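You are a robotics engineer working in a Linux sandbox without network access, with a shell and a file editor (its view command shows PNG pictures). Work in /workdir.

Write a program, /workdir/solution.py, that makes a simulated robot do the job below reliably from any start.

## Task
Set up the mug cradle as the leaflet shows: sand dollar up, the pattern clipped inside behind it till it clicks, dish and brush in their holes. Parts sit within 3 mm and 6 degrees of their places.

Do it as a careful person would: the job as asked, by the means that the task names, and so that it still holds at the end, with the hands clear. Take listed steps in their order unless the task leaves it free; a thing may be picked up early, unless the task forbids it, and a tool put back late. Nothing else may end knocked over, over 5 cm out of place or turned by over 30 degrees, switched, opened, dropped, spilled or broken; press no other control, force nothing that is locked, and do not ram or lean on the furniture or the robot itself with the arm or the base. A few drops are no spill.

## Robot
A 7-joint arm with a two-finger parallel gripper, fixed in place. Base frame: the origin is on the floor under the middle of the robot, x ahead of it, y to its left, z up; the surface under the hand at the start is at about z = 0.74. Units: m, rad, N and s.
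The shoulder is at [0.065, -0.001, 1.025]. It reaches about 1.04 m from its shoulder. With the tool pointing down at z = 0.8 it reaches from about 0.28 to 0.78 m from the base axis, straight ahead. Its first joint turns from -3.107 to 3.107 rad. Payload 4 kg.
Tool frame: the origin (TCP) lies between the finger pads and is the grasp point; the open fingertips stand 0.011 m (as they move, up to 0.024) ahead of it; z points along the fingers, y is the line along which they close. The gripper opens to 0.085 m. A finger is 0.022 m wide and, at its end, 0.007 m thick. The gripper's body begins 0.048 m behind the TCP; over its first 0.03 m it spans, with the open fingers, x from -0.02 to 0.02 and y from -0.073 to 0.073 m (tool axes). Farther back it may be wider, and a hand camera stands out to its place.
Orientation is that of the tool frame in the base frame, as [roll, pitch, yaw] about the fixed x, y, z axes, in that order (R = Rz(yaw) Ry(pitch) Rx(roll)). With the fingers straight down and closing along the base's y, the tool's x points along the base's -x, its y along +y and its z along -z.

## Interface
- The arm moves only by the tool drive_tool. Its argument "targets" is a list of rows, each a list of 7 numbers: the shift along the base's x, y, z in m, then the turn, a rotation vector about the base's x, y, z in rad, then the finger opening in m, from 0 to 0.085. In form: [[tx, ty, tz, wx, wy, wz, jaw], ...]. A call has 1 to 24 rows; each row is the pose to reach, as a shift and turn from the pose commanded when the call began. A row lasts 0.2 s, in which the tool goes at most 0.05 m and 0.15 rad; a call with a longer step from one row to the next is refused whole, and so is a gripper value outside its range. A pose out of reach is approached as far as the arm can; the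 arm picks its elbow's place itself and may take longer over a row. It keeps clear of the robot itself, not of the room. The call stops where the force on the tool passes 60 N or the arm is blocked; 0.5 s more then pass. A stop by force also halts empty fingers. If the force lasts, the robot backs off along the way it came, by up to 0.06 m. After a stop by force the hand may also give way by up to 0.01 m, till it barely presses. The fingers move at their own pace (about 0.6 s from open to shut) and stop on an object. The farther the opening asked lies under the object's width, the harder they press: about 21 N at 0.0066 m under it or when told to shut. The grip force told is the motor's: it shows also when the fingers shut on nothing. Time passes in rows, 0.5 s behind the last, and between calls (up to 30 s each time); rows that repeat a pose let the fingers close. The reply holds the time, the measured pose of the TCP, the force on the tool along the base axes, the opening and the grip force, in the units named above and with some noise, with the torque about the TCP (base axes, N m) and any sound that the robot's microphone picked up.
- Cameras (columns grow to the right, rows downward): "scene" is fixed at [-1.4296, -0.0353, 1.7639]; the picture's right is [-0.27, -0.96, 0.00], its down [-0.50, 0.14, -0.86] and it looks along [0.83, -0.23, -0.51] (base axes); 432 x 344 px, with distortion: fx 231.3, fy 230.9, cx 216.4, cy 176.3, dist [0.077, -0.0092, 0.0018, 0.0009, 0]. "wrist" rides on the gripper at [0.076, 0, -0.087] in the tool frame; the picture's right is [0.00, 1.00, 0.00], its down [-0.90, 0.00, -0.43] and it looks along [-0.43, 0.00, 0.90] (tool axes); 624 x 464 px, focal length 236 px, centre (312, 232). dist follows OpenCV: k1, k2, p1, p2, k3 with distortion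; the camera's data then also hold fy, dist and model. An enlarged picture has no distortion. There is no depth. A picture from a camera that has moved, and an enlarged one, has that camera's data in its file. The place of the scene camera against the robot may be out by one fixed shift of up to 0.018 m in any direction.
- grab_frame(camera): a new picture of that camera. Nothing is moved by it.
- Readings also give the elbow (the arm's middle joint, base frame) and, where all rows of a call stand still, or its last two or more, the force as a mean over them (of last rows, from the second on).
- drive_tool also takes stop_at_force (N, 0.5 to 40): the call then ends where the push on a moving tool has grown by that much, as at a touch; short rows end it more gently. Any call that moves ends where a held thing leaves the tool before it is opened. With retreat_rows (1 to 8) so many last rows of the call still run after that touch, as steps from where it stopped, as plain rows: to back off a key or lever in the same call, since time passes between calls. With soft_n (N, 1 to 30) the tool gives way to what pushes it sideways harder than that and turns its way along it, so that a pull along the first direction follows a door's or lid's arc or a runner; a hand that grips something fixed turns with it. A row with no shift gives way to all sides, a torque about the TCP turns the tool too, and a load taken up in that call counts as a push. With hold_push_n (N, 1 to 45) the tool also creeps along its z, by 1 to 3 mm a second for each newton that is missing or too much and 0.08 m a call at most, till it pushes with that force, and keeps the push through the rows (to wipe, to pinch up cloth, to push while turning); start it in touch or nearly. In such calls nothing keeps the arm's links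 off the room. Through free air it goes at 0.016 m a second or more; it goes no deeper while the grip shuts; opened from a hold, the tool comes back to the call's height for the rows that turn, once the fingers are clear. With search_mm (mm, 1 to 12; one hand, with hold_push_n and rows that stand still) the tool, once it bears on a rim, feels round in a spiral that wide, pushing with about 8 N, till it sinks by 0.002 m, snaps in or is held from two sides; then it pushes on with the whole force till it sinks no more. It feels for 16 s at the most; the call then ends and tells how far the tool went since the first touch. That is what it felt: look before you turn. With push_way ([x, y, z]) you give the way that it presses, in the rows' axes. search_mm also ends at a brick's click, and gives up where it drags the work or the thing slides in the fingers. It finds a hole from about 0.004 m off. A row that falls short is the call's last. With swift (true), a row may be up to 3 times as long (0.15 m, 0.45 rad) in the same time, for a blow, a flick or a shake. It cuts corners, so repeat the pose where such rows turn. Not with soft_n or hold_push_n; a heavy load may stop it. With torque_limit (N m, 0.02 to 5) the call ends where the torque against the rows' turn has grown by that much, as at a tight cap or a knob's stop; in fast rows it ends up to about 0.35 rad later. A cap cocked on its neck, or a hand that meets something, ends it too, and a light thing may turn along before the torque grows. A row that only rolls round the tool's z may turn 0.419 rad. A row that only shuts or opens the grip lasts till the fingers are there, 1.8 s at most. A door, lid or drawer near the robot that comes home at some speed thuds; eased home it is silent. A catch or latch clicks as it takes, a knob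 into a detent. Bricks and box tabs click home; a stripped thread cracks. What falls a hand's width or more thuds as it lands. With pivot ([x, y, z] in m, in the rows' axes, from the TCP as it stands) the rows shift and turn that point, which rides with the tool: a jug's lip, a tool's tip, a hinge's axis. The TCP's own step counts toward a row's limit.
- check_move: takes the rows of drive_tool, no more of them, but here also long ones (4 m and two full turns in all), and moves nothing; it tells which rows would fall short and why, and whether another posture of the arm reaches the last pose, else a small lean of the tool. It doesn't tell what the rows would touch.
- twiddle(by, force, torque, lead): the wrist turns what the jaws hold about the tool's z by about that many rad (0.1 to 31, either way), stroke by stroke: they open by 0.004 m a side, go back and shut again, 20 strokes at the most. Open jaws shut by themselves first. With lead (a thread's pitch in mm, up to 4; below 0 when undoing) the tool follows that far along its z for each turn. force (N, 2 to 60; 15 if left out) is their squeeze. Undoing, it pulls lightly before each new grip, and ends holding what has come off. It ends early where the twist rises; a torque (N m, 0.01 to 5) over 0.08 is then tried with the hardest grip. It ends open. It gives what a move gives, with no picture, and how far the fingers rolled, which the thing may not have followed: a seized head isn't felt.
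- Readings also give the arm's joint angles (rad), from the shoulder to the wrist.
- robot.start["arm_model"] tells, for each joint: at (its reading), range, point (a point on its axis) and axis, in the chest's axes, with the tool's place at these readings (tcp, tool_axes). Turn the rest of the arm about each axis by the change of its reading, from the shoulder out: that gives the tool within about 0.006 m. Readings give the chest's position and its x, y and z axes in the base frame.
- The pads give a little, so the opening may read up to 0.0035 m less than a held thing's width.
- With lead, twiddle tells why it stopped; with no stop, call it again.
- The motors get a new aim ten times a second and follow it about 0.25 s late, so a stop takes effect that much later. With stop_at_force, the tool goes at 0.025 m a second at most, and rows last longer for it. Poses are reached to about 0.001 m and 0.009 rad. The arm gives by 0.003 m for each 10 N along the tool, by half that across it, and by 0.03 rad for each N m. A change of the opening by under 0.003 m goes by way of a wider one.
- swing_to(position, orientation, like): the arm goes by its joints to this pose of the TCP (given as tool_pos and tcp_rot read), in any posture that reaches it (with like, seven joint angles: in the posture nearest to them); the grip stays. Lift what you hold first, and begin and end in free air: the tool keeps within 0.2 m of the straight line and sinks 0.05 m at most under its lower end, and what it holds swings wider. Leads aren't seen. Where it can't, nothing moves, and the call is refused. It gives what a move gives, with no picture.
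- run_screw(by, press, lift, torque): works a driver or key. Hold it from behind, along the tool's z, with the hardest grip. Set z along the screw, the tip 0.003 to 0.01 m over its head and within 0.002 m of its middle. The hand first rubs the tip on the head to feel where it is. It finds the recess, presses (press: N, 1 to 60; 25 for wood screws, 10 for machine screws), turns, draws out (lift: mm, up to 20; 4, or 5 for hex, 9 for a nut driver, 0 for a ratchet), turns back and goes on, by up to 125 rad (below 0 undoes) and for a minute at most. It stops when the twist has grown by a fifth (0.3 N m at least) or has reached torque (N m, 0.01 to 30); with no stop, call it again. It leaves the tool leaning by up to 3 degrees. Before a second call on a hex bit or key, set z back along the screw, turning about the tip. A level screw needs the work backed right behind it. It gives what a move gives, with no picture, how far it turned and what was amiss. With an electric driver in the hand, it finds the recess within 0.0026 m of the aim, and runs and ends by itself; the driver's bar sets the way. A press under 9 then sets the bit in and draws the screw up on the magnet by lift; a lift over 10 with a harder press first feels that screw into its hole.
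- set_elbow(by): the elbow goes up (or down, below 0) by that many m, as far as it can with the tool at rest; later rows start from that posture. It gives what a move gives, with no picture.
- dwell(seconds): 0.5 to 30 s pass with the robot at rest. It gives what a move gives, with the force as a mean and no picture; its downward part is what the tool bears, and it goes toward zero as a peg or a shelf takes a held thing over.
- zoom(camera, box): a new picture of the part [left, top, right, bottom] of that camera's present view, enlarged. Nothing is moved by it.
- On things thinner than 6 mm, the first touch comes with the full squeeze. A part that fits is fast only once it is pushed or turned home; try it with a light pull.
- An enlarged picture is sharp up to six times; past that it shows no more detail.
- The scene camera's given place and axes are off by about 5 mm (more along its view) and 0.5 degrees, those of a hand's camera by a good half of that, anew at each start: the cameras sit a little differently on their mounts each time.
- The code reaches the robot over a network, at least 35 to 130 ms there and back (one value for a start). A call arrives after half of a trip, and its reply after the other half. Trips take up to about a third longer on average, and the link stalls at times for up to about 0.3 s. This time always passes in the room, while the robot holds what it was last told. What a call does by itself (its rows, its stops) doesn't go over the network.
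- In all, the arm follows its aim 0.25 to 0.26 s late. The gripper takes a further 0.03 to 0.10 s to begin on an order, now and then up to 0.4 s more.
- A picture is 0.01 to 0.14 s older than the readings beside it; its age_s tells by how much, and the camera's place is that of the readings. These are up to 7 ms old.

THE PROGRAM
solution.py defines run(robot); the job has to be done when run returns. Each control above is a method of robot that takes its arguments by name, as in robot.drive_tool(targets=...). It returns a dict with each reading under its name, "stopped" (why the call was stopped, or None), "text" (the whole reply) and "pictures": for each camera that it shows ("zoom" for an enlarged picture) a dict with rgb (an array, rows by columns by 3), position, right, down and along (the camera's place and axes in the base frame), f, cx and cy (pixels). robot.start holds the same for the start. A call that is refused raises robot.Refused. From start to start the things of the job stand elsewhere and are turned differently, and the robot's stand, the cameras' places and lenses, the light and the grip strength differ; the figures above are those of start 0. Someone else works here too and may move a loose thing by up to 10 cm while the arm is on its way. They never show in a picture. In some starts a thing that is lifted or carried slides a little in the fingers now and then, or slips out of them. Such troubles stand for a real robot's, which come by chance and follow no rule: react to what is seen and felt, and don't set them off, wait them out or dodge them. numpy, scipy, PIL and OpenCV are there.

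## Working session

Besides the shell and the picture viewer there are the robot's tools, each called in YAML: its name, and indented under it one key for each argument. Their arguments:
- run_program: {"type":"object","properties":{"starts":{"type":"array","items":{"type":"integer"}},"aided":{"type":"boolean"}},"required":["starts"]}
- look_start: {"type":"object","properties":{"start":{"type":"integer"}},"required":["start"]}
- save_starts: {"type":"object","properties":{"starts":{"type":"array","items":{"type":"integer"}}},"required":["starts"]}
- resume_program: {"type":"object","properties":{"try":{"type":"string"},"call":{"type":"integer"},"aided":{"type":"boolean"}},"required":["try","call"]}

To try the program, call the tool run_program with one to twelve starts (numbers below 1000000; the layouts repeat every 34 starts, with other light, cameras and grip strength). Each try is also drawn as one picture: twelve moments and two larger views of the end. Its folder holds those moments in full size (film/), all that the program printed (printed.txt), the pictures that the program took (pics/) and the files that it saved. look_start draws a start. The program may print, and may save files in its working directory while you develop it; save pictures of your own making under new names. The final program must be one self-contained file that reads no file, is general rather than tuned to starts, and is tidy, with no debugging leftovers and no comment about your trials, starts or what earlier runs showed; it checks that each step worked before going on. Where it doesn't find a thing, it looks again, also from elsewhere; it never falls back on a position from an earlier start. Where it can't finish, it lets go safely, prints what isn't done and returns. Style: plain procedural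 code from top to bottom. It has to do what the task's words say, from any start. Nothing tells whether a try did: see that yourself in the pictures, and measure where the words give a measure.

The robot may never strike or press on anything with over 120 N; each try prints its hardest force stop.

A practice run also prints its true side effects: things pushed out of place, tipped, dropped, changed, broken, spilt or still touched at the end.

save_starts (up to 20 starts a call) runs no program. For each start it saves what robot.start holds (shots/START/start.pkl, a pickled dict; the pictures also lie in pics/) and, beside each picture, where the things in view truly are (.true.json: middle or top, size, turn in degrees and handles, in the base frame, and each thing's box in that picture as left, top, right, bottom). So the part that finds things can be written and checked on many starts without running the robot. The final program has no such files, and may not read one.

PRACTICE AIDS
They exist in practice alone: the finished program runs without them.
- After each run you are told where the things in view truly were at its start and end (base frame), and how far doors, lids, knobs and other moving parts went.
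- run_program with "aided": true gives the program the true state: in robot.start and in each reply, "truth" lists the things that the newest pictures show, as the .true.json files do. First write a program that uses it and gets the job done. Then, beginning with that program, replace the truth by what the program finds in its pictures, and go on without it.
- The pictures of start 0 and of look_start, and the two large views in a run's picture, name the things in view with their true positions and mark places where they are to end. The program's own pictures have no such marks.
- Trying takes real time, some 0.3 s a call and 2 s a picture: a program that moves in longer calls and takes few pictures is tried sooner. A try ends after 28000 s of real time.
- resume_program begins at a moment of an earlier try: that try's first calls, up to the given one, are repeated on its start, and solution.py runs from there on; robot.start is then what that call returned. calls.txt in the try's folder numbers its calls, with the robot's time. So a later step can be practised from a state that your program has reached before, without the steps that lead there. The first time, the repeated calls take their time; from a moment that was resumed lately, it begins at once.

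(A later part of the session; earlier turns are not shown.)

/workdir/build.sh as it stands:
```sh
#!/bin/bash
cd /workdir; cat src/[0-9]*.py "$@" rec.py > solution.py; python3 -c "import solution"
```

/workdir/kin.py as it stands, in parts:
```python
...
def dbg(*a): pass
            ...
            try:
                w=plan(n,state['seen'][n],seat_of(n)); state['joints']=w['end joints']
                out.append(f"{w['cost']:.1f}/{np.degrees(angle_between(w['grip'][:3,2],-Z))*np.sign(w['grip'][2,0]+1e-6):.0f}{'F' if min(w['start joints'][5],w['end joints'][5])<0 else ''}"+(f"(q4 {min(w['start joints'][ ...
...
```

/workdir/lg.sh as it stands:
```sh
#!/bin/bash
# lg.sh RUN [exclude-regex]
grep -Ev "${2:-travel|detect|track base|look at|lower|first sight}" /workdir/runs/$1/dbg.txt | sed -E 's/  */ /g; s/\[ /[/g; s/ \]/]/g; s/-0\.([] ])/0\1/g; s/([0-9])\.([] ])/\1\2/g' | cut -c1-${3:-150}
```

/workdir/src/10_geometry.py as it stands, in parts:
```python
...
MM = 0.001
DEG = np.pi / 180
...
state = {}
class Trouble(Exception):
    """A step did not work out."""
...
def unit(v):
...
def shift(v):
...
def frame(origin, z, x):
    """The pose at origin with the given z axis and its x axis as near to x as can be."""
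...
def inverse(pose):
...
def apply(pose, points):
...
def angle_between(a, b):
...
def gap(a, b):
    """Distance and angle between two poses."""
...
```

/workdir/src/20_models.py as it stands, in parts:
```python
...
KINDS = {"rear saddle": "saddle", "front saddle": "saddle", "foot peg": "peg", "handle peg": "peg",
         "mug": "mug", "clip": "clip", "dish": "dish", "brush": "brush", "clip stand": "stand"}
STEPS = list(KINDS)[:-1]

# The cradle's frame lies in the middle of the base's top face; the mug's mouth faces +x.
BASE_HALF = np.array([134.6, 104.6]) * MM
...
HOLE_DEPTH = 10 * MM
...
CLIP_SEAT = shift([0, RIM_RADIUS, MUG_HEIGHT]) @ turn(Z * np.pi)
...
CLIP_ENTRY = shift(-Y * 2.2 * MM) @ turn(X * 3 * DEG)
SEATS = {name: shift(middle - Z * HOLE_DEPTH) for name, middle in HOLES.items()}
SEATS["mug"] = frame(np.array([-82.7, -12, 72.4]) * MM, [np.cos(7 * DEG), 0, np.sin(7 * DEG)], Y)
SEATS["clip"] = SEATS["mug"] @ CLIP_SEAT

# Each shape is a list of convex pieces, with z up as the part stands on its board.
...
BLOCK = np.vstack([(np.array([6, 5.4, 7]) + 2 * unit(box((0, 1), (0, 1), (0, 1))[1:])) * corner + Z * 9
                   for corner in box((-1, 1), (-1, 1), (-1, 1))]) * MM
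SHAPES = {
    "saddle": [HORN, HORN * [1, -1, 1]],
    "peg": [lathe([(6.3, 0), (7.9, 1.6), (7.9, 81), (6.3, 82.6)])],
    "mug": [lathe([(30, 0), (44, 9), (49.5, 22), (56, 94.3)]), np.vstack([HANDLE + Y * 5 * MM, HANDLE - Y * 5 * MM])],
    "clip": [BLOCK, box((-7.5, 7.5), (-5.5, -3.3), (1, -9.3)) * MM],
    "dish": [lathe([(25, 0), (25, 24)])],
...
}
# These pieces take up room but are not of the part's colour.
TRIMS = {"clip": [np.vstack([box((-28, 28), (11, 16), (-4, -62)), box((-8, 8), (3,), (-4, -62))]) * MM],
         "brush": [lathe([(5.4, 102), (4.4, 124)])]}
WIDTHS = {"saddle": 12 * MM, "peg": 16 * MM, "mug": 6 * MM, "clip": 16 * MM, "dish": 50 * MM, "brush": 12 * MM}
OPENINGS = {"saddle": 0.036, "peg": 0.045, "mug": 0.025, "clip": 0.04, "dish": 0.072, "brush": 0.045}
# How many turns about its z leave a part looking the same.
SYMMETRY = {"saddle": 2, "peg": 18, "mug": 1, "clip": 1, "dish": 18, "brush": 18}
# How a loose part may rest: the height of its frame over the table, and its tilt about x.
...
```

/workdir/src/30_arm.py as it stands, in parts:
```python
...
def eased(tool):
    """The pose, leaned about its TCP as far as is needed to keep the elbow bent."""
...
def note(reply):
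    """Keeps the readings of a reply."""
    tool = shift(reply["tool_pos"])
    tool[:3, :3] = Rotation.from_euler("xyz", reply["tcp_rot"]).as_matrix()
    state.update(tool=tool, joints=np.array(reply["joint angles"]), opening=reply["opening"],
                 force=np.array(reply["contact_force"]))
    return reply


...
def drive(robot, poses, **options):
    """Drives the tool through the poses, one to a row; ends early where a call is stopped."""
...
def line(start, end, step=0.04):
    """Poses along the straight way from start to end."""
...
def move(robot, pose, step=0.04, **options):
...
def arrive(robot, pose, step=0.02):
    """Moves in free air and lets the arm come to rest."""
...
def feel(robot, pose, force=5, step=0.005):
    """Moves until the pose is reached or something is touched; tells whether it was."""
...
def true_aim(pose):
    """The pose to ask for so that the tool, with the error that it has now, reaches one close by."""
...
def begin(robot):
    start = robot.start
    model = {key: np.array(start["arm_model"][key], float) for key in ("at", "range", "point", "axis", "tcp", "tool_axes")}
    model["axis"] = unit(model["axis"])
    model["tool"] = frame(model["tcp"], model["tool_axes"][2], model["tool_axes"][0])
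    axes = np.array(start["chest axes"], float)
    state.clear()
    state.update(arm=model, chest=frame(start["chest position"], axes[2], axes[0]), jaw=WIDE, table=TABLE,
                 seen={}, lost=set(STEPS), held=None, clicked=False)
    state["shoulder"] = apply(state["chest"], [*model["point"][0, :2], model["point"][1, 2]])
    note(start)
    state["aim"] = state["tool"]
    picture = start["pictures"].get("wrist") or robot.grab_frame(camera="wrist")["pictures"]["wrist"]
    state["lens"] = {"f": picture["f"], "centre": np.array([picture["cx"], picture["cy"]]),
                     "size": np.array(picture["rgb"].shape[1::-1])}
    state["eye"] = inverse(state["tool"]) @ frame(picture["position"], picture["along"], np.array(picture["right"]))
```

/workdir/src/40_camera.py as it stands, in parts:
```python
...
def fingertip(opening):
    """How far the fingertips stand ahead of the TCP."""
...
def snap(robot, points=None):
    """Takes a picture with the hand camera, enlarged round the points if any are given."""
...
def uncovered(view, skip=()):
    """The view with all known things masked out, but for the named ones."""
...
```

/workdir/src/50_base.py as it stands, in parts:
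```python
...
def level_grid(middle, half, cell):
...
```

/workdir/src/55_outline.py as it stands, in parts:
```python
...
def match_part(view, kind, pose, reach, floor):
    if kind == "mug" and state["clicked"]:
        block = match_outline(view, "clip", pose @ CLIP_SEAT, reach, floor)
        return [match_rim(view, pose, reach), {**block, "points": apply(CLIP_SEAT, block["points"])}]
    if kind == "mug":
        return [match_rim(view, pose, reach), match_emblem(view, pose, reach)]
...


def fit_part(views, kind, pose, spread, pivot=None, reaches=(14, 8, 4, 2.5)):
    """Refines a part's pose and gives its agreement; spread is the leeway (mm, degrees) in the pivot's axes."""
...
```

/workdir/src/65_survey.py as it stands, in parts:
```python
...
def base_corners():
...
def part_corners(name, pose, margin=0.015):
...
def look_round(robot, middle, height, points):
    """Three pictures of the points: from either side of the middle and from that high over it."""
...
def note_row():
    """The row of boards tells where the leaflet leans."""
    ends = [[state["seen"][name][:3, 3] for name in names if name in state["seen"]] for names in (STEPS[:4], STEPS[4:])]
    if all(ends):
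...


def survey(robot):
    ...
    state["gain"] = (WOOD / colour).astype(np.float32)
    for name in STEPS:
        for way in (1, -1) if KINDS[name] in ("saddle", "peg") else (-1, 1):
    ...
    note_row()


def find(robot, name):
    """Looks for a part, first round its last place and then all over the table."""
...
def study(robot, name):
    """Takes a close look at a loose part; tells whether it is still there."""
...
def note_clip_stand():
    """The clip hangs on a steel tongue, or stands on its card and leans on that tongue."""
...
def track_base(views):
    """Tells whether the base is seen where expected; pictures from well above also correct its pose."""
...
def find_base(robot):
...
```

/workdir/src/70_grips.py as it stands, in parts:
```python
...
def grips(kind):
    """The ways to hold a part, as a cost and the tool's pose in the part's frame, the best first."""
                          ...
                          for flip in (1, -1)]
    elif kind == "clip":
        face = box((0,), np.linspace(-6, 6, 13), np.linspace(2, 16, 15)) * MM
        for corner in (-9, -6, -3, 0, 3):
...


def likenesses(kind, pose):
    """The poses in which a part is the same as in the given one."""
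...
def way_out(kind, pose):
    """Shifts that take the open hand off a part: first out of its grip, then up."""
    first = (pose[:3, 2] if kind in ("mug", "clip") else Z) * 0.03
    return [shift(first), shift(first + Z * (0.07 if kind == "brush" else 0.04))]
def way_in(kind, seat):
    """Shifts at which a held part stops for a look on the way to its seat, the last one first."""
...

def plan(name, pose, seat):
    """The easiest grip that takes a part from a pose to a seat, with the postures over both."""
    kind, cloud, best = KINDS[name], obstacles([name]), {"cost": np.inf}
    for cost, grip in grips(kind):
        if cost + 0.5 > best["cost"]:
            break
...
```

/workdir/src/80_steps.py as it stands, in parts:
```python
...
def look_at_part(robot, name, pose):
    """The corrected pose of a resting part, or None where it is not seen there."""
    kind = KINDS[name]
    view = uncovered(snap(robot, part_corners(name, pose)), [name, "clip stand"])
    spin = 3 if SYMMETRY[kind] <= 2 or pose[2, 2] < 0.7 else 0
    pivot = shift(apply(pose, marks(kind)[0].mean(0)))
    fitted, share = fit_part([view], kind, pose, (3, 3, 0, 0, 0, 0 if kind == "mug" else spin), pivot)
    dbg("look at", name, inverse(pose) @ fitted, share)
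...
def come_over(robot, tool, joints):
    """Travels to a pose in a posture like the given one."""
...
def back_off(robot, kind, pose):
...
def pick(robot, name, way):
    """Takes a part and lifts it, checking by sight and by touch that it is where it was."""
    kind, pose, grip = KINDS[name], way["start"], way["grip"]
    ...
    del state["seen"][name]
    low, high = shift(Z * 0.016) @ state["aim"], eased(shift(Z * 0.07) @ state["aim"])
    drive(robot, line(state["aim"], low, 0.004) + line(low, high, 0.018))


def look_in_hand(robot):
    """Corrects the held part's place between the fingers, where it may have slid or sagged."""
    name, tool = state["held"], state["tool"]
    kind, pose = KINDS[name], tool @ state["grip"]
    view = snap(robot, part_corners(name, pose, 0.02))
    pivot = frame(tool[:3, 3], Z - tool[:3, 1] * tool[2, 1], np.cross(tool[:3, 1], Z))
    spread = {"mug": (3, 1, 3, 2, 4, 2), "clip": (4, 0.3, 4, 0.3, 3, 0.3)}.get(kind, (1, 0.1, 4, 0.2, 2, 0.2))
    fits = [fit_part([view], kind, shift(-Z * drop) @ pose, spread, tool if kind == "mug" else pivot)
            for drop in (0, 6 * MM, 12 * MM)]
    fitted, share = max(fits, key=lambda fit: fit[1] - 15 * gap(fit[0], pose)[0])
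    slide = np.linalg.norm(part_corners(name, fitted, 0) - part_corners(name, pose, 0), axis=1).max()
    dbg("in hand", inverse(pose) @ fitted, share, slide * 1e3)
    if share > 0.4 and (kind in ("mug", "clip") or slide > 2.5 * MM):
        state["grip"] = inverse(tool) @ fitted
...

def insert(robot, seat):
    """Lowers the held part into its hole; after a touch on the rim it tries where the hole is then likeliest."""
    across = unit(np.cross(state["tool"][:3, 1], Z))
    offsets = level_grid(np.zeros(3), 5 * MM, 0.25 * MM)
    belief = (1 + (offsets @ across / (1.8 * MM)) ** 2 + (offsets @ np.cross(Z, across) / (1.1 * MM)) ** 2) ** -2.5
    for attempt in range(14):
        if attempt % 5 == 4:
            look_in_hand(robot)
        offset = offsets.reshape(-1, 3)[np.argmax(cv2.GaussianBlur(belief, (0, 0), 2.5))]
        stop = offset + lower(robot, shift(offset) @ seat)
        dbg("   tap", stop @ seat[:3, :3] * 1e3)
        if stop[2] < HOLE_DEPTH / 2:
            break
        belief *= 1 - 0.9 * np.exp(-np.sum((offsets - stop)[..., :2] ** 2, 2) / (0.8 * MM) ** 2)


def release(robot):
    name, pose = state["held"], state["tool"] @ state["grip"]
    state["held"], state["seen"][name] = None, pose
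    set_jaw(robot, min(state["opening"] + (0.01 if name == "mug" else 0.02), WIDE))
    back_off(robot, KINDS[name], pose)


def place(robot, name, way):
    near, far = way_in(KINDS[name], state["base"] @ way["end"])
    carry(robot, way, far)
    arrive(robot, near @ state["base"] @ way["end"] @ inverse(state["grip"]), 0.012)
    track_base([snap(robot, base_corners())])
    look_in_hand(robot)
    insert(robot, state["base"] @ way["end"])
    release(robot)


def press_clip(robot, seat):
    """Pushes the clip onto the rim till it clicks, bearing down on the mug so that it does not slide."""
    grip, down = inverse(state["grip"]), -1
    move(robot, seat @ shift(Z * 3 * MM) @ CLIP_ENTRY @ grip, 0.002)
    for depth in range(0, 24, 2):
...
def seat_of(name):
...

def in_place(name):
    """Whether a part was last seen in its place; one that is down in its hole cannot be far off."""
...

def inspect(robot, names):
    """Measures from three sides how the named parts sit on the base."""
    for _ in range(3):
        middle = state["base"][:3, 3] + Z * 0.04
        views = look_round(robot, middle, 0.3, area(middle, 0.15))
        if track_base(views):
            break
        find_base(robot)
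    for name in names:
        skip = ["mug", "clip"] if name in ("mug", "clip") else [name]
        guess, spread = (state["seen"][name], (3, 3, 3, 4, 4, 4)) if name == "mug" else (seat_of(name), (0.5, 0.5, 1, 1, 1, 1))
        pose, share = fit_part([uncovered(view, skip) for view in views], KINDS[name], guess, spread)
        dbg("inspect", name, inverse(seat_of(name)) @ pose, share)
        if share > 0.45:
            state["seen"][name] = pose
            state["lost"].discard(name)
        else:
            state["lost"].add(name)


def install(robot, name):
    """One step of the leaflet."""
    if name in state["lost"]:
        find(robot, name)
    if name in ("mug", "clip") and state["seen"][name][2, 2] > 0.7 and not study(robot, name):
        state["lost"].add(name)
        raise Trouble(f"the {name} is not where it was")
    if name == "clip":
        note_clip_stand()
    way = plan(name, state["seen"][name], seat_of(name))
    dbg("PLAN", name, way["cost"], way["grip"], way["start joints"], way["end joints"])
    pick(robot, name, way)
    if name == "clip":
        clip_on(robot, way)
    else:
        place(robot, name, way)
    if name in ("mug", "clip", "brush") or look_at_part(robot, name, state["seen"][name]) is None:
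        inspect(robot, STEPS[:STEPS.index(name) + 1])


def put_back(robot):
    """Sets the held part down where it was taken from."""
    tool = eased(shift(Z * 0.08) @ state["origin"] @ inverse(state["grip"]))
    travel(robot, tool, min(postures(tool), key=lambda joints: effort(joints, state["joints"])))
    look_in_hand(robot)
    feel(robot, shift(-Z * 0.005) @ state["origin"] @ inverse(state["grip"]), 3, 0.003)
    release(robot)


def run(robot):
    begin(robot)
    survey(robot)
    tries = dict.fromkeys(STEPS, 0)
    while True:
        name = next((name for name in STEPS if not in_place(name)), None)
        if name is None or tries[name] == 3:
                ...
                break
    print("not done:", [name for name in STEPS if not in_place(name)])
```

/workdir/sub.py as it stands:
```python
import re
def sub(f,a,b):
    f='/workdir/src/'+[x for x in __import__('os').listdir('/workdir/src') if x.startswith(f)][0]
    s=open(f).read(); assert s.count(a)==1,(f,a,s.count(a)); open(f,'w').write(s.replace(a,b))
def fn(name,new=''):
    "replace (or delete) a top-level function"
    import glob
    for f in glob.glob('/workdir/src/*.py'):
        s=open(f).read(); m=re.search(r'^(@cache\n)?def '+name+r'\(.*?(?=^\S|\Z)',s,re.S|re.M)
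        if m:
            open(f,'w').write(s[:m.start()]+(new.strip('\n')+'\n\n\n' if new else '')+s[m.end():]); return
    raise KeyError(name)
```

View /workdir/runs/021_start1/film.png

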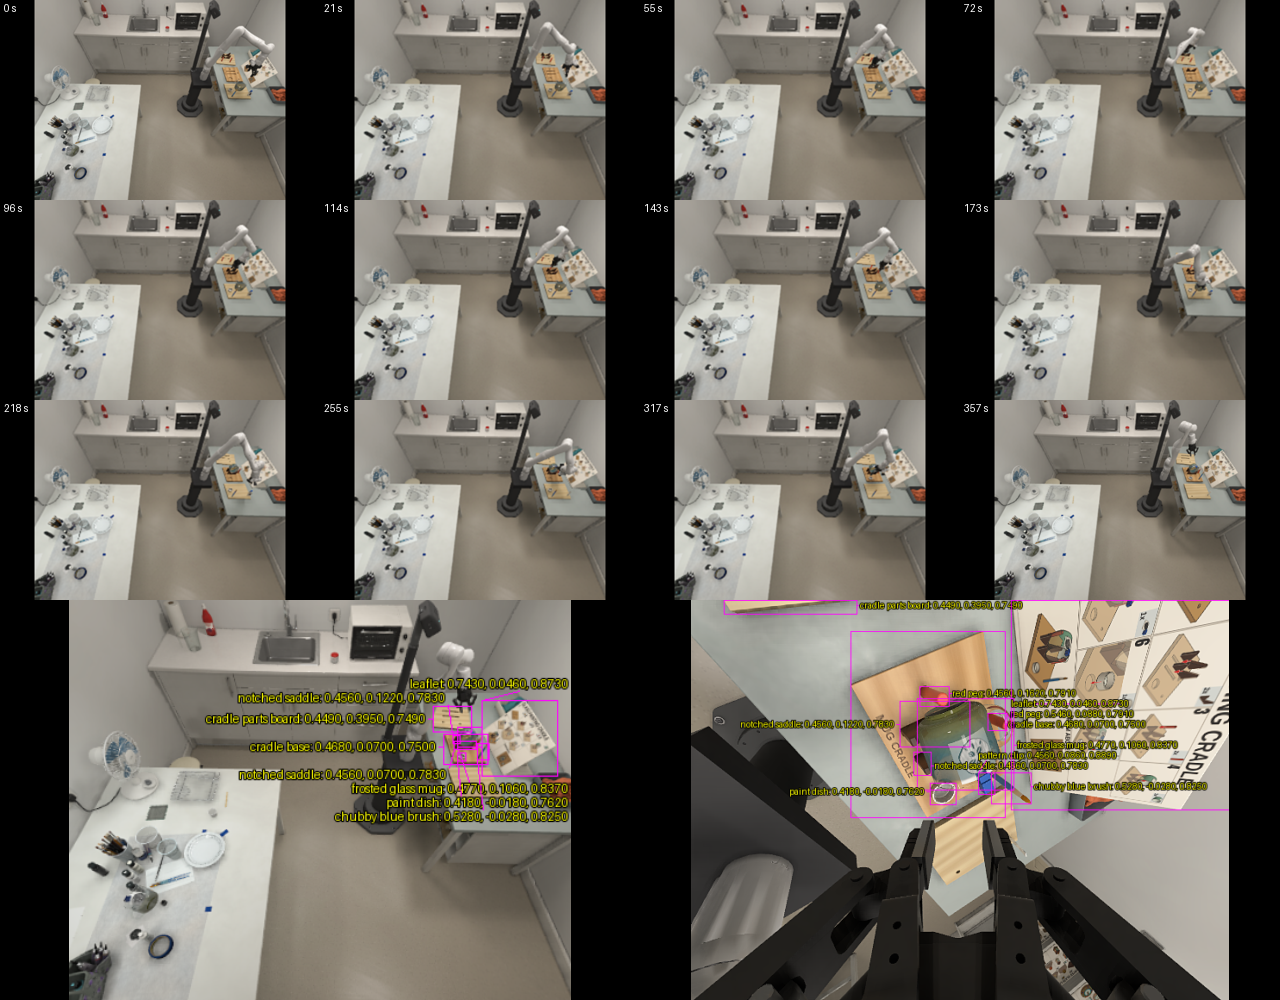

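```bash
cd /workdir && cat runs/025_start10/printed.txt | cut -c1-200; for s in 5 7 11 10; do echo == $s; ./lg.sh 021_start$s 'travel|detect|track base|look at|first sight|inspect (rear|front|foot|handle)' 130 | sed -n '/PLAN clip/,$p' | head -36; done
```

```text
[-0.42 -1.72  1.76]
[-0.5  0.3  0.8] [-2.8 -0.4  1.1]
[-1.64  1.15] [ 0.1  -0.22 -0.05] [-2.26  1.27] None
[ 0.13 -0.17] [-0.3  -1.36  1.17] [-0.82  0.75] None
[ 2.04 -1.27] [ 0.27 -4.36  2.94] [ 0.27 -0.3 ] None
[ 4.02 -2.28] [ 1.25 -8.53  4.04] [ 0.44 -0.95] None
[ 5.77 -3.62] [  1.67 -11.12   4.56] [ 0.71 -1.34] None
[ 7.34 -5.21] [  1.09 -13.44   5.54] [ 0.75 -1.84] None
[ 8.87 -6.86] [  1.7  -16.61   6.15] [ 0.93 -2.07] None
[10.18 -8.82] [  3.12 -18.85   8.22] [ 0.66 -3.54] None
[ 11.71 -10.48] [  2.64 -22.21   8.86] [ 0.3  -4.73] None
[ 12.99 -12.48] [  3.19 -24.     9.81] [ 0.47 -5.89] None
[ 14.29 -14.46] [  3.51 -25.73  11.48] [ 0.42 -6.64] snap
== 5
[c165 v58] PLAN clip 2.371 [0 -7 27.9] [-180 -40 90] [0.11 0.76 0.03 1.26 -0.58 0.74 1.06] [0.31 1.01 0.01 0.91 -0.58 1.72 -0.84]
[c173 v60] gripped 0.0159 [0.8 -0.4 0.2]
[c178 v62] in hand [0.1 0.9 0.2] [-0.1 -0.1 -0.1] 0.973 1.008
[c183 v65] in hand [-0.1 -0.6 0.8] [-1.5 0.1 0.1] 0.9211 2.547
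[c185 v65] press 0 -1 [-0.97 -3.14 1.86] None
[c186 v65] press 2 0.3664 [-0.53 -5.28 2.81] None
[c187 v65] press 4 1.608 [0.82 -7.57 3.63] None
[c188 v65] press 6 2.657 [0.27 -8.77 3.86] None
[c189 v65] press 8 3.536 [0.9 -11.08 5.6] None
[c190 v65] press 10 4.512 [-0.71 -12.48 5.85] None
[c191 v65] press 12 5.287 [1.45 -13.9 7.44] None
[c192 v65] press 14 6.288 [1.51 -14.34 8.02] None
[c192 v65] ! ['heard: snap']
[c193 v65] press 16 7.388 [0.77 -15.73 10] snap
[c195 v66] in hand [-1.6 -1.8 -1.1] [-0.9 0.4 -0.6] 0.9524 3.907
[c199 v66] lower [-0.4 0.48 0.6] [-0.6 0.6 -2.5]
[c207 v69] inspect mug [0.7 0.4 -2.4] [0.6 -0.2 0.4] 0.94
[c207 v69] inspect clip [0.1 -0.4 1] [-0.6 -0.6 0.4] 0.7743
[c207 v69] TROUBLE the mug cannot be gripped as it lies
[c207 v69] TROUBLE the mug cannot be gripped as it lies
== 7
[c171 v58] PLAN clip 4.581 [0 6.7 28] [-180 -10 90] [-0.35 0.93 0 0.82 0.1 1.58 -2.68] [-0.53 0.88 0.02 1.98 -1 1.44 -0.25]
[c179 v60] gripped 0.0161 [-0.3 0 0.1]
[c185 v62] in hand [-0.1 2.5 0.6] [2.5 -0.1 -0.2] 0.888 5.383
[c190 v65] in hand [-0.1 0.2 0.2] [-0.1 -0.1 -0.1] 0.8898 0.331
[c192 v65] press 0 -1 [0.74 1.1 -0.02] None
[c193 v65] press 2 0.6135 [-0.35 -1.04 1.29] None
[c194 v65] press 4 2.216 [0.13 -4.13 3.45] None
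[c195 v65] press 6 3.894 [0.19 -6.98 4.21] None
[c196 v65] press 8 5.244 [0.31 -8.58 5.66] None
[c197 v65] press 10 6.742 [0.92 -11.99 8.1] None
[c197 v65] ! ['heard: snap']
[c198 v65] press 12 8.335 [0.95 -14.1 9.92] snap
[c200 v66] in hand [0.3 -3.1 1.9] [-2.6 -0.2 -0.1] 0.9057 5.634
[c204 v66] lower [-0.23 1 2.43] [0.6 0.4 -1.5]
[c213 v69] inspect mug [0.1 0 2] [1 -0.1 -0.1] 0.9369
[c213 v69] inspect clip [0.1 0 0.6] [-0.6 -1.3 0.3] 0.7437
[c213 v69] PLAN dish 1.31 [0 4.3 35.4] [180 15 90] [-0.22 0.59 0 1.71 0.12 1.08 0.33] [0.11 0.43 0.03 2.08 -0.36 0.77 -0.89]
[c220 v71] gripped 0.0495 [-0.4 -0.8 0.8]
[c225 v73] in hand [-0.1 -0.2 -0.3] [-0.4 0 0] 0.956 0.5144
[c228 v75] in hand [-0.2 -0.4 -0.5] [-0.4 0.1 0] 0.837 0.8143
[c232 v75] lower [0.53 -0.97 0.45] [0.2 0.2 0]
[c232 v75] tap [-0.01 1.11 0.45]
[c235 v76] PLAN brush 0.3672 [0 0 104.5] [180 0 90] [-0.52 0.37 0 1.72 -0.01 1.06 -0.7] [0.21 0.44 0 1.72 0 0.99 -1.3]
[c242 v78] gripped 0.012 [-0.3 0 0.4]
[c246 v80] in hand [0.4 2.5 -3.3] [1.4 -0.2 0] 0.859 4.326
[c249 v82] in hand [0 -0.3 -2] [0 0 0] 0.7419 1.987
[c253 v82] lower [-0.7 1.73 -2.49] [-0.4 0.6 -0.2]
[c253 v82] tap [-0.19 -1.85 -2.49]
[c261 v85] inspect mug [0.2 -0.3 2.5] [1 -0.1 -0.1] 0.9171
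[c261 v85] inspect clip [-0.1 -0.2 0.4] [-0.6 -1.4 0.2] 0.7289
[c261 v85] inspect dish [0.9 0.3 -0.4] [-0.2 0.2 0] 1
[c261 v85] inspect brush [0.2 -0.8 -0.4] [-0.3 0.1 -0.1] 0.6828
[c261 v85] TROUBLE the mug cannot be gripped as it lies
[c261 v85] TROUBLE the mug cannot be gripped as it lies
== 11
[c164 v54] PLAN clip 4.386 [0 -13.7 22.9] [-180 -64 90] [0.16 0.58 -0.02 2.1 0.88 -0.65 -0.41] [1.15 1.01 0 0.64 0.03 1.8 0.02]
[c173 v56] gripped 0.0159 [0.4 -0.6 -0.1]
[c180 v58] in hand [-0.1 -0.8 1.9] [0.5 0 0] 0.9589 2.295
[c185 v61] in hand [0 2.1 -4.1] [-1.5 0 0] 0.8333 5.235
[c187 v61] press 0 -1 [0.42 1.12 -0.12] None
[c188 v61] press 2 0.5857 [0.02 0.49 0.4] None
[c189 v61] press 4 2.21 [0 -2.21 1.62] None
[c190 v61] press 6 3.688 [0 -4.69 2.75] None
[c191 v61] press 8 5.029 [0.28 -6.11 3.95] None
[c192 v61] press 10 6.471 [0.63 -7.92 5.19] None
[c193 v61] press 12 7.947 [0.35 -8.34 5.59] None
[c194 v61] press 14 9.47 [0.1 -10.82 7.36] None
[c195 v61] press 16 11.06 [1.16 -12.15 8.27] None
[c196 v61] press 18 12.68 [1.44 -13.65 10.37] None
[c196 v61] ! ['heard: snap']
[c197 v61] press 20 14.67 [1.6 -15.14 11.54] snap
[c199 v62] in hand [0.1 0.6 1.9] [-1.5 0.5 0.8] 0.5398 5.216
[c203 v62] lower [-0.02 1.01 -1.78] [0.9 0.3 -2.4]
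[c211 v65] inspect mug [0.7 -1.9 1.1] [-0.7 -1.7 -0.9] 0.9098
[c211 v65] inspect clip [-0.7 0.9 0.9] [-1.2 -1.5 -0.3] 0.8561
[c211 v65] TROUBLE the mug cannot be gripped as it lies
[c211 v65] TROUBLE the mug cannot be gripped as it lies
== 10
[c177 v62] PLAN clip 3.165 [0 5.1 28.8] [-180 -20 90] [0.27 0.71 0.01 1.33 -0.34 0.79 0.76] [0.25 0.92 0.01 1.51 -0.88 1.54 -0.58]
[c184 v64] gripped 0.0157 [-0.4 -0.8 -0.7]
[c189 v66] in hand [0.1 1.1 -5.7] [-0.9 0.1 0.2] 0.9691 6.116
[c194 v69] in hand [0 0.1 0.1] [-0.1 0 0.1] 0.9565 0.2015
[c196 v69] press 0 -1 [-0.15 2.1 -0.52] None
[c197 v69] press 2 0.6526 [-0.15 -1.42 1.33] None
[c198 v69] press 4 2.193 [-0.24 -3.75 3] None
[c199 v69] press 6 3.804 [-0.88 -5.37 3.71] None
[c200 v69] press 8 5.317 [-0.31 -7.17 5.38] None
[c201 v69] press 10 7.006 [0 -9.92 7.13] None
[c202 v69] press 12 8.703 [0.7 -12.26 8.77] None
[c203 v69] press 14 10.46 [0.7 -15.58 10.59] None
[c204 v69] press 16 12.13 [-0.12 -13.3 7.95] None
[c205 v69] press 18 13.42 [0.18 -14.4 7.94] None
[c206 v69] press 20 14.47 [0.41 -13.32 8.65] None
[c207 v69] press 22 15.98 [-0.56 -14.47 9.5] None
[c210 v70] in hand [0.1 -0.1 -3] [1.7 0 -0.1] 0.5285 3.72
[c211 v71] TROUBLE the mug is not where it was
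[c214 v72] in hand [0 -5.5 7.6] [7.1 0 0] 0.674 12.29
[c214 v72] ! ['stopped in row 9: the held thing left the tool; the commanded pose is now the measured one']
[c215 v72] Traceback (most recent call last):
 File "solution.py", line 1423, in run
 install(robot, name)
 ~~~~~~~^^^^^^^^^^^^^
 File "solution.py", line 1397, in install
 clip_on(robot, way)
 ~~~~~~~^^^^^^^^^^^^
 File "solution.py", line 1327, in clip_on
 raise Trouble("the mug is not where it was")
<run_path>.Trouble: the mug is not where it was

During handling of the above exception, another exception occurred:

Traceback (most recent call last):
 File "solution.py", line 1468, in run
 try: _run(_Rec(robot))
```

```bash
cd /workdir && grep -l "slipped" runs/02*/dbg.txt; for d in $(grep -l "slipped" runs/021*/dbg.txt); do echo == $d; grep -B3 -A7 "slipped" $d | grep -v travel| sed -E 's/  */ /g' | cut -c1-170 | head -14; grep -B1 "left the tool" $(dirname $d)/log.txt | cut -c1-200 | head -2; done; tail -30 runs/021_start5/printed.txt | cut -c1-200
```

```text
runs/020_start2/dbg.txt
runs/021_start10/dbg.txt
runs/021_start5/dbg.txt
runs/021_start7/dbg.txt
== runs/021_start10/dbg.txt
 check_hold(reply)
 ~~~~~~~~~~^^^^^^^
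 File "solution.py", line 278, in check_hold
 raise Trouble(f"the {name} slipped out of the fingers")
<run_path>.Trouble: the clip slipped out of the fingers

214 zoom 0 {'camera': 'wrist', 'box': [208, 213, 422, 372]}  run/put_back/look_in_hand/snap
215 drive 24 {'stop_at_force': 3} t317.7 p[0.6764, 0.2416, 0.9154] F[-0.6, 0.2, 0.6] M[0.01, 0.02, 0.0] o0.0 g16.4 q[ 0.2  0.7 -0.3  1.3  0.   0.8  0.4] stopped in row 9: the held thing left the tool;
== runs/021_start5/dbg.txt
[c69 v26] gripped 0.0157 [-0.5 -0.7 -0.4]
[c70 v26] ! ['stopped in row 9: the held thing left the tool; the commanded pose is now the measured one']
[c71 v26] TROUBLE the foot peg slipped out of the fingers
[c77 v29] detect foot peg 0.8607 [227.8 480.9 758.1] [0.2 0.7 0. ] 0.9942
[c77 v29] detect foot peg 0.7714 [227.7 480.9 758. ] [0.2 0.7 0. ] 0.9971
[c77 v29] PLAN foot peg 0.4722 [ 0. 1.4 69.8] [180. 15. 90.] [ 1.07 0.66 0. 1.44 -0.29 1.14 -1.11] [ 0.87 0.73 0. 1.34 -0.23 1.24 -0.86]
70 drive 9  t100.1 p[0.1825, 0.4963, 0.8885] F[-0.2, -0.3, -0.2] M[0.04, 0.02, 0.01] o0.0157 g32.7 q[ 1.2  0.8 -0.5  1.3  0.5  1.4  0.5]   run/install/pick/drive
71 drive 9  t102.3 p[0.3349, 0.4328, 0.8898] F[-0.6, 0.4, 0.4] M[-0.04, -0.03, -0.05] o0.0002 g24.0 q[ 0.9  0.7 -0.5  1.4  0.6  1.2  0.8] stopped in row 9: the held thing left the tool; the commanded 
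== runs/021_start7/dbg.txt
[c97 v32] look at handle peg [-0. 1. 0.] [-0. -0. -0.] 1
[c100 v33] look at handle peg [-0.2 0.1 0. ] [-0. -0. -0.] 0.9252
[c102 v33] gripped 0.0155 [0. 0.9 0.1]
[c103 v33] TROUBLE the handle peg slipped out of the fingers
[c103 v33] ! ['stopped in row 1: the held thing left the tool; the commanded pose is now the measured one']
[c111 v36] detect handle peg 0.8833 [543.1 448.1 745.8] [0.8 0.6 0. ] 0.9565
[c111 v36] detect handle peg 0.8712 [543.1 448.1 745.7] [0.8 0.6 0. ] 0.9593
[c111 v36] PLAN handle peg 0.6405 [ 0. 0. 70.] [180. 0. 90.] [ 0.74 0.98 0. 0.79 -0.02 1.37 -0.21] [ 0.43 0.6 -0. 1.56 0. 0.99 -0.47]
103 drive 9  t154.2 p[0.5435, 0.4477, 0.886] F[-0.2, -0.1, -0.5] M[0.02, 0.0, -0.02] o0.0002 g15.7 q[ 0.8  1.   0.2  0.8 -0.1  1.4  0.2]   run/install/pick/drive
104 drive 11  t155.2 p[0.5428, 0.4481, 0.8854] F[-0.3, 0.0, 0.5] M[-0.04, -0.04, -0.02] o0.0002 g16.0 q[ 0.8  1.   0.2  0.8 -0.1  1.4  0.2] stopped in row 1: the held thing left the tool; the commande
not done: ['mug', 'dish', 'brush']
```

```bash
cd /workdir && cp -r src src_ctx3 && cat > e.py <<'EOF'
from sub import *
# ---- the clipped mug as a thing of its own
sub('20','''         "mug": "mug", "clip": "clip", "dish": "dish", "brush": "brush", "clip stand": "stand"}
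STEPS = list(KINDS)[:-1]''','''         "mug": "mug", "clip": "clip", "dish": "dish", "brush": "brush",
         "clipped mug": "clipped mug", "clip stand": "stand"}
PARTS = list(KINDS)[:8]
MUGS = ("mug", "clipped mug")''')
sub('20','SEATS["mug"] = frame(','SEATS["mug"] = SEATS["clipped mug"] = frame(')
sub('20','SEATS["clip"] = SEATS["mug"] @ CLIP_SEAT\n','')
sub('20','''# These pieces take up''','''SHAPES["clipped mug"] = SHAPES["mug"] + [apply(CLIP_SEAT, BLOCK)]
# These pieces take up''')
sub('20','''WIDTHS = {"saddle": 12 * MM, "peg": 16 * MM, "mug": 6 * MM, "clip": 16 * MM, "dish": 50 * MM, "brush": 12 * MM}
OPENINGS = {"saddle": 0.036, "peg": 0.045, "mug": 0.025, "clip": 0.04, "dish": 0.072, "brush": 0.045}''',
'''WIDTHS = {"saddle": 0.012, "peg": 0.016, "mug": 0.006, "clip": 0.016, "clipped mug": 0.016, "dish": 0.05, "brush": 0.012}
OPENINGS = {"saddle": 0.036, "peg": 0.045, "mug": 0.025, "clip": 0.04, "clipped mug": 0.04, "dish": 0.072, "brush": 0.045}''')
sub('20','"mug": 1, "clip": 1,','"mug": 1, "clip": 1, "clipped mug": 1,')
sub('30','''                 force=np.array(reply["contact_force"]))
''','''                 force=np.array(reply.get("mean force", reply["contact_force"])))
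    state["clicked"] |= "snap" in str(reply.get("heard"))
''')
sub('30','seen={}, lost=set(STEPS),','steps=list(PARTS), seen={}, lost=set(PARTS),')
sub('55','if kind == "mug" and state["clicked"]:','if kind == "clipped mug":')
sub('65','(STEPS[:4], STEPS[4:])','(PARTS[:4], PARTS[4:])')
sub('65','for name in STEPS:','for name in PARTS:')
sub('70','''    elif kind == "clip":
        face''','''    elif kind == "clipped mug":
        found = [(cost, CLIP_SEAT @ grip) for cost, grip in grips("clip")]
    elif kind == "clip":
        face''')
sub('70','''def likenesses(''','''def pushes():
    """The ways to set the shut fingertips on the upper edge of the clip's block, like grips."""
    found = []
    for slant in np.arange(40, 77, 4) * DEG:
        approach, across = Y * np.sin(slant) - Z * np.cos(slant), Y * np.cos(slant) + Z * np.sin(slant)
        point = np.array([0, -7, 17.6]) * MM - approach * fingertip(0)
        found += [(((slant - 56 * DEG) / 0.35) ** 2 + 0.5 * (flip < 0), frame(point, approach, flip * across)) for flip in (1, -1)]
    return sorted(found, key=lambda push: push[0])


def likenesses(''')
sub('70','pose[:3, 2] if kind in ("mug", "clip") else Z','pose[:3, 2] if kind in (*MUGS, "clip") else Z')
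sub('70','''def plan(name, pose, seat):
    """The easiest grip that takes''','''def plan(name, pose, seat, choices):
    """The easiest of the grips that takes''')
sub('70','for cost, grip in grips(kind):\n        if cost + 0.5','for cost, grip in choices:\n        if cost + 0.5')
sub('80','0 if kind == "mug" else spin','0 if kind in MUGS else spin')
sub('80','''    """Takes a part and lifts it,''','''    """Takes a part and lifts it a little,''')
sub('80','''    low, high = shift(Z * 0.016) @ state["aim"], eased(shift(Z * 0.07) @ state["aim"])
    drive(robot, line(state["aim"], low, 0.004) + line(low, high, 0.018))
''','''    arrive(robot, shift(Z * 0.014) @ state["aim"], 0.004)
''')
fn('look_in_hand','''
def look_in_hand(robot):
    """Corrects the place of the held mug or clip between the fingers, where it may have slid or sagged."""
    name, tool = state["held"], state["tool"]
    pose = tool @ state["grip"]
    view = snap(robot, part_corners(name, pose, 0.02))
    spread = (4, 0.3, 4, 0.3, 3, 0.3) if name == "clip" else (3, 1, 3, 2, 4, 2)
    fits = [fit_part([view], name, shift(-Z * drop) @ pose, spread, tool) for drop in (0, 6 * MM, 12 * MM)]
    fitted, share = max(fits, key=lambda fit: fit[1] - 15 * gap(fit[0], pose)[0])
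    dbg("in hand", inverse(pose) @ fitted, share)
    if share > 0.4:
        state["grip"] = inverse(tool) @ fitted
''')
fn('carry','''
def carry(robot, way):
    """Takes the held part to its first stop over the seat, following the base if that has been moved."""
    move(robot, eased(shift(Z * 0.056) @ state["aim"]), 0.018)
    for _ in range(3):
        seat = state["base"] @ way["end"]
        come_over(robot, way_in(KINDS[state["held"]], seat)[1] @ seat @ inverse(state["grip"]), way["end joints"])
        if track_base([snap(robot, base_corners())]):
            return
        find_base(robot)
    raise Trouble("the cradle base does not stay in its place")
''')
fn('lower','''
def lower(robot, pose, start, force):
    """Lowers the held part from that high over a pose until it bears; gives where it stopped, from the pose."""
    tool = pose @ inverse(state["grip"])
    move(robot, true_aim(eased(shift(Z * start) @ tool)), 0.004)
    feel(robot, true_aim(eased(shift(Z * (start - MM)) @ tool)), force)
    feel(robot, true_aim(shift(-Z * 0.005) @ tool), force, 0.0017)
    return (state["tool"] @ state["grip"] - pose)[:3, 3]
''')
fn('insert','''
def insert(robot, seat):
    """Feels the held part into its hole, trying after each touch on the rim where the hole is then likeliest.

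    The first touch is beside the hole: it levels the part and tells how far it has slid down in the fingers.
    """
    across = unit(np.cross(state["tool"][:3, 1], Z))
    aside = np.cross(Z, across)
    offsets = level_grid(np.zeros(3), 9 * MM, 0.25 * MM)
    belief = (1 + (offsets @ across / (2.2 * MM)) ** 2) ** -1.5 * (1 + (offsets @ aside / (1.1 * MM)) ** 2) ** -2.5
    offset, start = aside * 5 * MM, 0.045
    for _ in range(32):
        stop = offset + lower(robot, shift(offset) @ seat, start, 4)
        dbg("   tap", np.array([stop @ across, stop @ aside, stop[2]]) * 1e3, state["force"])
        if stop[2] < HOLE_DEPTH / 2:
            return
        slid = max(stop[2] - HOLE_DEPTH, 0)
        state["grip"] = shift(-state["tool"][2, :3] * slid) @ state["grip"]
        belief *= 1 - 0.95 * np.exp(-np.sum((offsets - stop)[..., :2] ** 2, 2) / (0.9 * MM) ** 2)
        offset, start = offsets.reshape(-1, 3)[np.argmax(cv2.GaussianBlur(belief, (0, 0), 2.5))], HOLE_DEPTH + 3 * MM
    raise Trouble(f"the {state['held']} does not go into its hole")


def bed_mug(robot):
    """Lowers the held mug onto the saddles, and again if it is seen to have come down off its place."""
    seat = state["base"] @ SEATS["mug"]
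    for _ in range(3):
        look_in_hand(robot)
        arrive(robot, shift(Z * 0.012) @ seat @ inverse(state["grip"]), 0.008)
        look_in_hand(robot)
        stop = lower(robot, seat, 0.008, 6)
        look_in_hand(robot)
        dbg("   bed", stop @ state["base"][:3, :3] * 1e3, state["force"], inverse(seat) @ state["tool"] @ state["grip"])
        if abs((inverse(seat) @ state["tool"] @ state["grip"])[2, 3]) < 1.5 * MM:
            break
        arrive(robot, shift(Z * 0.012) @ state["aim"], 0.004)
''')
fn('place')
fn('press_clip','''
def push_clip(robot, seat, grip, limit):
    """Pushes the clip along the mug up to that force or its click, bearing down so that the mug does not slide.

    Gives how hard the clip bore down at the end.
    """
    down = -1
    for depth in np.arange(0, 8 + limit, 1.6):
        drive(robot, [seat @ shift(np.array([0, down, -depth]) * MM) @ grip] * 4)
        _, bearing_down, pushing = state["force"] @ seat[:3, :3] * [1, -1, 1]
        dbg("   push", depth, down, bearing_down, pushing, apply(inverse(seat), (state["tool"] @ inverse(grip))[:3, 3]) * 1e3)
        if state["clicked"] or pushing > limit or bearing_down > 2.2 * limit or (down > 7 and bearing_down < 2):
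            break
        down += 1.4 + np.clip((2 * pushing - bearing_down) / 4, -1.4, 0.8)
    return bearing_down


def look_at_mug(robot):
    mug = look_at_part(robot, "mug", state["seen"]["mug"])
    if mug is None:
        state["lost"].add("mug")
        raise Trouble("the mug is not where it was")
    state["seen"]["mug"] = mug
''')
fn('clip_on','''
def hang_clip(robot):
    """Slides the card into the mug until the clip's leg is felt to bear on the outside of the wall."""
    near, far = way_in("clip", seat_of("clip"))
    for _ in range(3):
        look_in_hand(robot)
        for stop, low in ((far, 5 * MM), (near, 0)):
            look_at_mug(robot)
            arrive(robot, eased(stop @ seat_of("clip") @ shift(Y * low) @ CLIP_ENTRY @ inverse(state["grip"])), 0.01)
        look_in_hand(robot)
        seat, grip = seat_of("clip"), inverse(state["grip"])
        move(robot, seat @ shift(Z * 3 * MM) @ CLIP_ENTRY @ grip, 0.002)
        if push_clip(robot, seat, grip, 3) > 3:
            move(robot, seat @ shift(-Z * 2 * MM) @ grip, 0.002)
            return
        arrive(robot, near @ seat @ CLIP_ENTRY @ grip, 0.003)
        arrive(robot, eased(far @ seat @ grip), 0.008)
    raise Trouble("the clip does not go onto the rim")


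def click_clip(robot):
    """Pushes the hanging clip home with the shut fingertips, which also pushes the mug back a little."""
    seat = seat_of("clip")
    way = plan("clip", seat, seat, pushes())
    dbg("PLAN push", way["cost"], way["grip"], way["start joints"])
    come_over(robot, way_out("clip", seat)[1] @ seat @ way["grip"], way["start joints"])
    look_at_mug(robot)
    seat = seat_of("clip")
    if look_at_part(robot, "clip", seat) is None:
        state["lost"].add("clip")
        raise Trouble("the clip did not stay on the rim")
    state["jaw"] = 0
    ready = seat @ way["grip"] @ shift(-Z * 0.012)
    arrive(robot, ready)
    move(robot, ready @ shift(Z * 0.009), 0.003)
    push_clip(robot, seat, way["grip"], 16)
    move(robot, ready, 0.003)
    state["seen"]["mug"] = state["seen"]["mug"] @ shift(-Z * 3 * MM)
    state["seen"]["clip"] = seat_of("clip")
    back_off(robot, "clip", seat)
    if not state["clicked"]:
        raise Trouble("the clip does not click")
    del state["seen"]["clip"]
    state["seen"]["clipped mug"] = state["seen"].pop("mug")
    state["steps"][4:6] = ["clipped mug"]
''')
sub('80','[name, "clip stand"])','[name, "clip stand", *(("mug", "clip") if name in ("mug", "clip") else ())])')
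fn('in_place','''
def near_seat(name, distance, angle):
    """Whether a part was last seen that near to its place, in mm and degrees."""
    if name in state["lost"] or name not in state["seen"]:
        return False
    kind, pose = KINDS[name], state["seen"][name]
    seat = min(likenesses(kind, seat_of(name)), key=lambda twin: gap(twin, pose)[1])
    turned = gap(seat, pose)[1] if SYMMETRY[kind] <= 2 else angle_between(seat[:3, 2], pose[:3, 2])
    return gap(seat, pose)[0] < distance * MM and turned < angle * DEG


def done(name):
    """A part that is down in its hole cannot be far off; the mug gets its exact place once the clip is on."""
    return name != "clip" and near_seat(name, *{"mug": (4, 5), "clipped mug": (1.9, 4)}.get(name, (4, 6)))
''')
fn('inspect','''
def inspect(robot, names):
    """Measures from three sides how the named parts sit on the base; one that is hidden is left as it was seen."""
    for _ in range(3):
        middle = state["base"][:3, 3] + Z * 0.04
        views = look_round(robot, middle, 0.3, np.vstack([base_corners()] + [part_corners(name, seat_of(name)) for name in names]))
        if track_base(views):
            break
        find_base(robot)
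    for name in names:
        clear = [uncovered(view, [name]) for view in views]
        guess, spread = (state["seen"][name], (3, 3, 3, 4, 4, 4)) if name in MUGS else (seat_of(name), (0.5, 0.5, 1, 1, 1, 1))
        pose, share = fit_part(clear, KINDS[name], guess, spread)
        shown = sum(match["visible"] for view in clear for match in match_part(view, KINDS[name], guess, 3, state["base"][2, 3]))
        dbg("inspect", name, inverse(seat_of(name)) @ pose, share, shown)
        if share > 0.4:
            state["seen"][name] = pose
            state["lost"].discard(name)
        elif shown > 30:
            state["lost"].add(name)
''')
fn('install','''
def install(robot, name):
    """One step of the leaflet."""
    if name in state["lost"]:
        find(robot, name)
        if done(name):
            return
    if name == "clip" and near_seat(name, 8, 15):
        return click_clip(robot)
    if name in ("mug", "clip") and state["seen"][name][2, 2] > 0.7 and not study(robot, name):
        state["lost"].add(name)
        raise Trouble(f"the {name} is not where it was")
    if name == "clip":
        note_clip_stand()
    way = plan(name, state["seen"][name], seat_of(name), grips(KINDS[name]))
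    dbg("PLAN", name, way["cost"], way["grip"], way["start joints"], way["end joints"])
    on_saddles = name in MUGS and near_seat(name, 15, 15)
    pick(robot, name, way)
    if not on_saddles:
        carry(robot, way)
    if name == "clip":
        hang_clip(robot)
    elif name in MUGS:
        bed_mug(robot)
    else:
        insert(robot, state["base"] @ way["end"])
    release(robot)
    if name == "clip":
        click_clip(robot)
    elif name in (*MUGS, "brush") or look_at_part(robot, name, state["seen"][name]) is None:
        inspect(robot, state["steps"][:state["steps"].index(name) + 1])
''')
sub('80','''dict.fromkeys(STEPS, 0)''','dict.fromkeys(KINDS, 0)')
sub('80','''next((name for name in STEPS if not in_place(name))''','next((name for name in state["steps"] if not done(name))')
sub('80','''[name for name in STEPS if not in_place(name)]''','[name for name in state["steps"] if not done(name)]')
sub('80','''            return
        slid = max''','''            state["grip"] = inverse(state["tool"]) @ seat
            return
        slid = max''')
EOF
python3 e.py && sed -i 's/STEPS/PARTS/g; s/seat_of(n)); state/seat_of(n),grips(KINDS[n])); state/' kin.py && ./build.sh && grep -n "STEPS\|in_place" src/*; nproc; (python3 kin.py $(seq 0 8) & python3 kin.py $(seq 9 17) & python3 kin.py $(seq 18 25) & python3 kin.py $(seq 26 33); wait) | sort -n
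```

```text
2
0 2.0/-15   1.5/-15   0.5/0     0.6/0     1.3/35    ?         1.1/0     ?         12s
1 1.0/-15   1.3/-15   ?         ?         1.3/35    2.1/30    1.2/-15   0.4/0     8s
2 1.3/-15   1.3/-15   0.4/-15   0.5/0     1.3/35    2.1/30    1.2/-15   0.3/0     12s
3 1.9/-15   2.0/-15(q4 0.4) 0.4/0     0.8/0     1.1/35    2.0/30    1.0/0     0.4/0     13s
4 3.7/-30   2.0/-15   0.8/15    0.8/15    1.3/35    2.6/30    1.1/0     0.5/0     22s
5 1.3/-15   1.3/-15   0.5/0     ?         1.2/35    2.4/40    0.9/0     0.4/0     17s
6 1.6/-15(q4 0.5) 1.3/-15   0.4/0     0.5/0     1.1/35    2.2/30    0.9/0     0.4/0     21s
7 1.7/-15   2.0/-30   0.5/0     0.7/0     1.8/35    4.2/10    1.2/-15   0.4/0     23s
8 1.9/-15(q4 0.5) 2.0/-15   0.5/0     0.8/0     1.4/35    2.7/50    0.9/0     0.5/0     25s
9 1.2/-15   1.2/-15   0.4/-15   0.5/0     1.3/-40   2.0/30    1.2/-15   0.3/0     13s
10 2.9/-15   1.4/-15   0.5/0     0.6/0     1.2/35    3.0/20    1.0/0     0.4/0     12s
11 3.8/-15   2.3/-15   0.6/0     0.8/-15   4.6/55    4.6/64F   1.0/0     0.4/0     20s
12 1.7/-15   1.4/-15   0.4/-15   0.5/-15   2.5/40    5.2/-60   1.2/0     0.5/0     19s
13 2.5/-15   1.7/-15(q4 0.5) 0.5/0     0.8/0     1.3/40    2.5/40    1.0/0     0.5/0     25s
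14 1.4/-15   1.3/-15   0.5/0     0.5/0     1.2/35    2.1/30    1.0/0     0.4/0     21s
15 1.2/-15   1.2/-15   0.5/-15   0.5/0     1.2/35    2.1/30    1.0/0     0.4/0     17s
16 1.4/-15   1.4/-15   0.4/-15   0.6/0     2.2/35    5.2/60    1.1/0     0.6/0     26s
17 2.2/15(q4 0.4) 2.0/15    0.5/0     0.8/15    1.2/35    2.1/30    1.0/0     0.4/0     11s
18 8.0/-30   3.5/-15   0.6/-15   0.8/0     1.5/30    2.1/20    1.1/0     0.4/0     17s
19 2.5/15    2.2/15    0.5/0     0.9/15    1.2/35    2.1/30    1.0/0     0.4/0     15s
20 2.4/-30   1.5/-15   0.5/0     0.7/-15   5.9/60(q4 0.4) XXX       1.0/0     0.5/15    18s
21 2.0/-15(q4 0.5) 2.0/-15   0.5/0     0.8/15    1.4/25    2.2/40    0.9/0     0.4/0     21s
22 3.8/-15(q4 0.4) 2.6/-15   0.5/0     0.9/15    1.3/35    2.0/30    1.0/0     0.4/0     25s
23 1.7/-15   1.4/-15   0.4/0     0.5/0     1.1/35    2.2/30    1.0/0     0.4/0     21s
24 1.6/-15   1.5/-15   0.5/-15   0.7/-15   2.7/50F   4.8/-60F  1.1/0     0.5/0     32s
25 1.8/-15   1.5/-15   0.4/0     0.6/0     1.1/35    2.3/40    0.9/0     0.4/0     9s
26 3.1/-15(q4 0.4) 2.2/-15   0.5/0     1.0/-15   2.3/40    4.2/64F   0.9/0     0.5/0     21s
27 1.4/-15   1.2/-15   ?         ?         XXX       4.1/64(q4 0.4) 1.0/0     0.5/0     10s
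28 1.7/-15(q4 0.4) 1.5/-15   0.4/-15   0.7/-15   3.0/60    XXX       1.0/0     0.4/0     18s
29 1.4/-15   1.3/-15   0.5/0     ?         1.3/35    2.1/30    1.0/0     0.4/0     12s
30 1.6/-15(q4 0.5) 1.3/-15   0.5/0     ?         1.3/35    2.1/30    1.0/0     0.4/0     17s
31 1.7/-15   1.7/-15   0.5/0     0.7/0     1.2/35    2.0/30    1.1/0     0.3/0     22s
32 2.3/15    1.9/-15(q4 0.4) 0.4/0     0.7/0     1.2/35    2.1/30    1.0/0     0.4/0     22s
33 1.5/-15(q4 0.5) 1.4/-15   0.5/-15   0.6/0     1.8/-45   3.9/-60   1.1/0     0.5/0     25s
```

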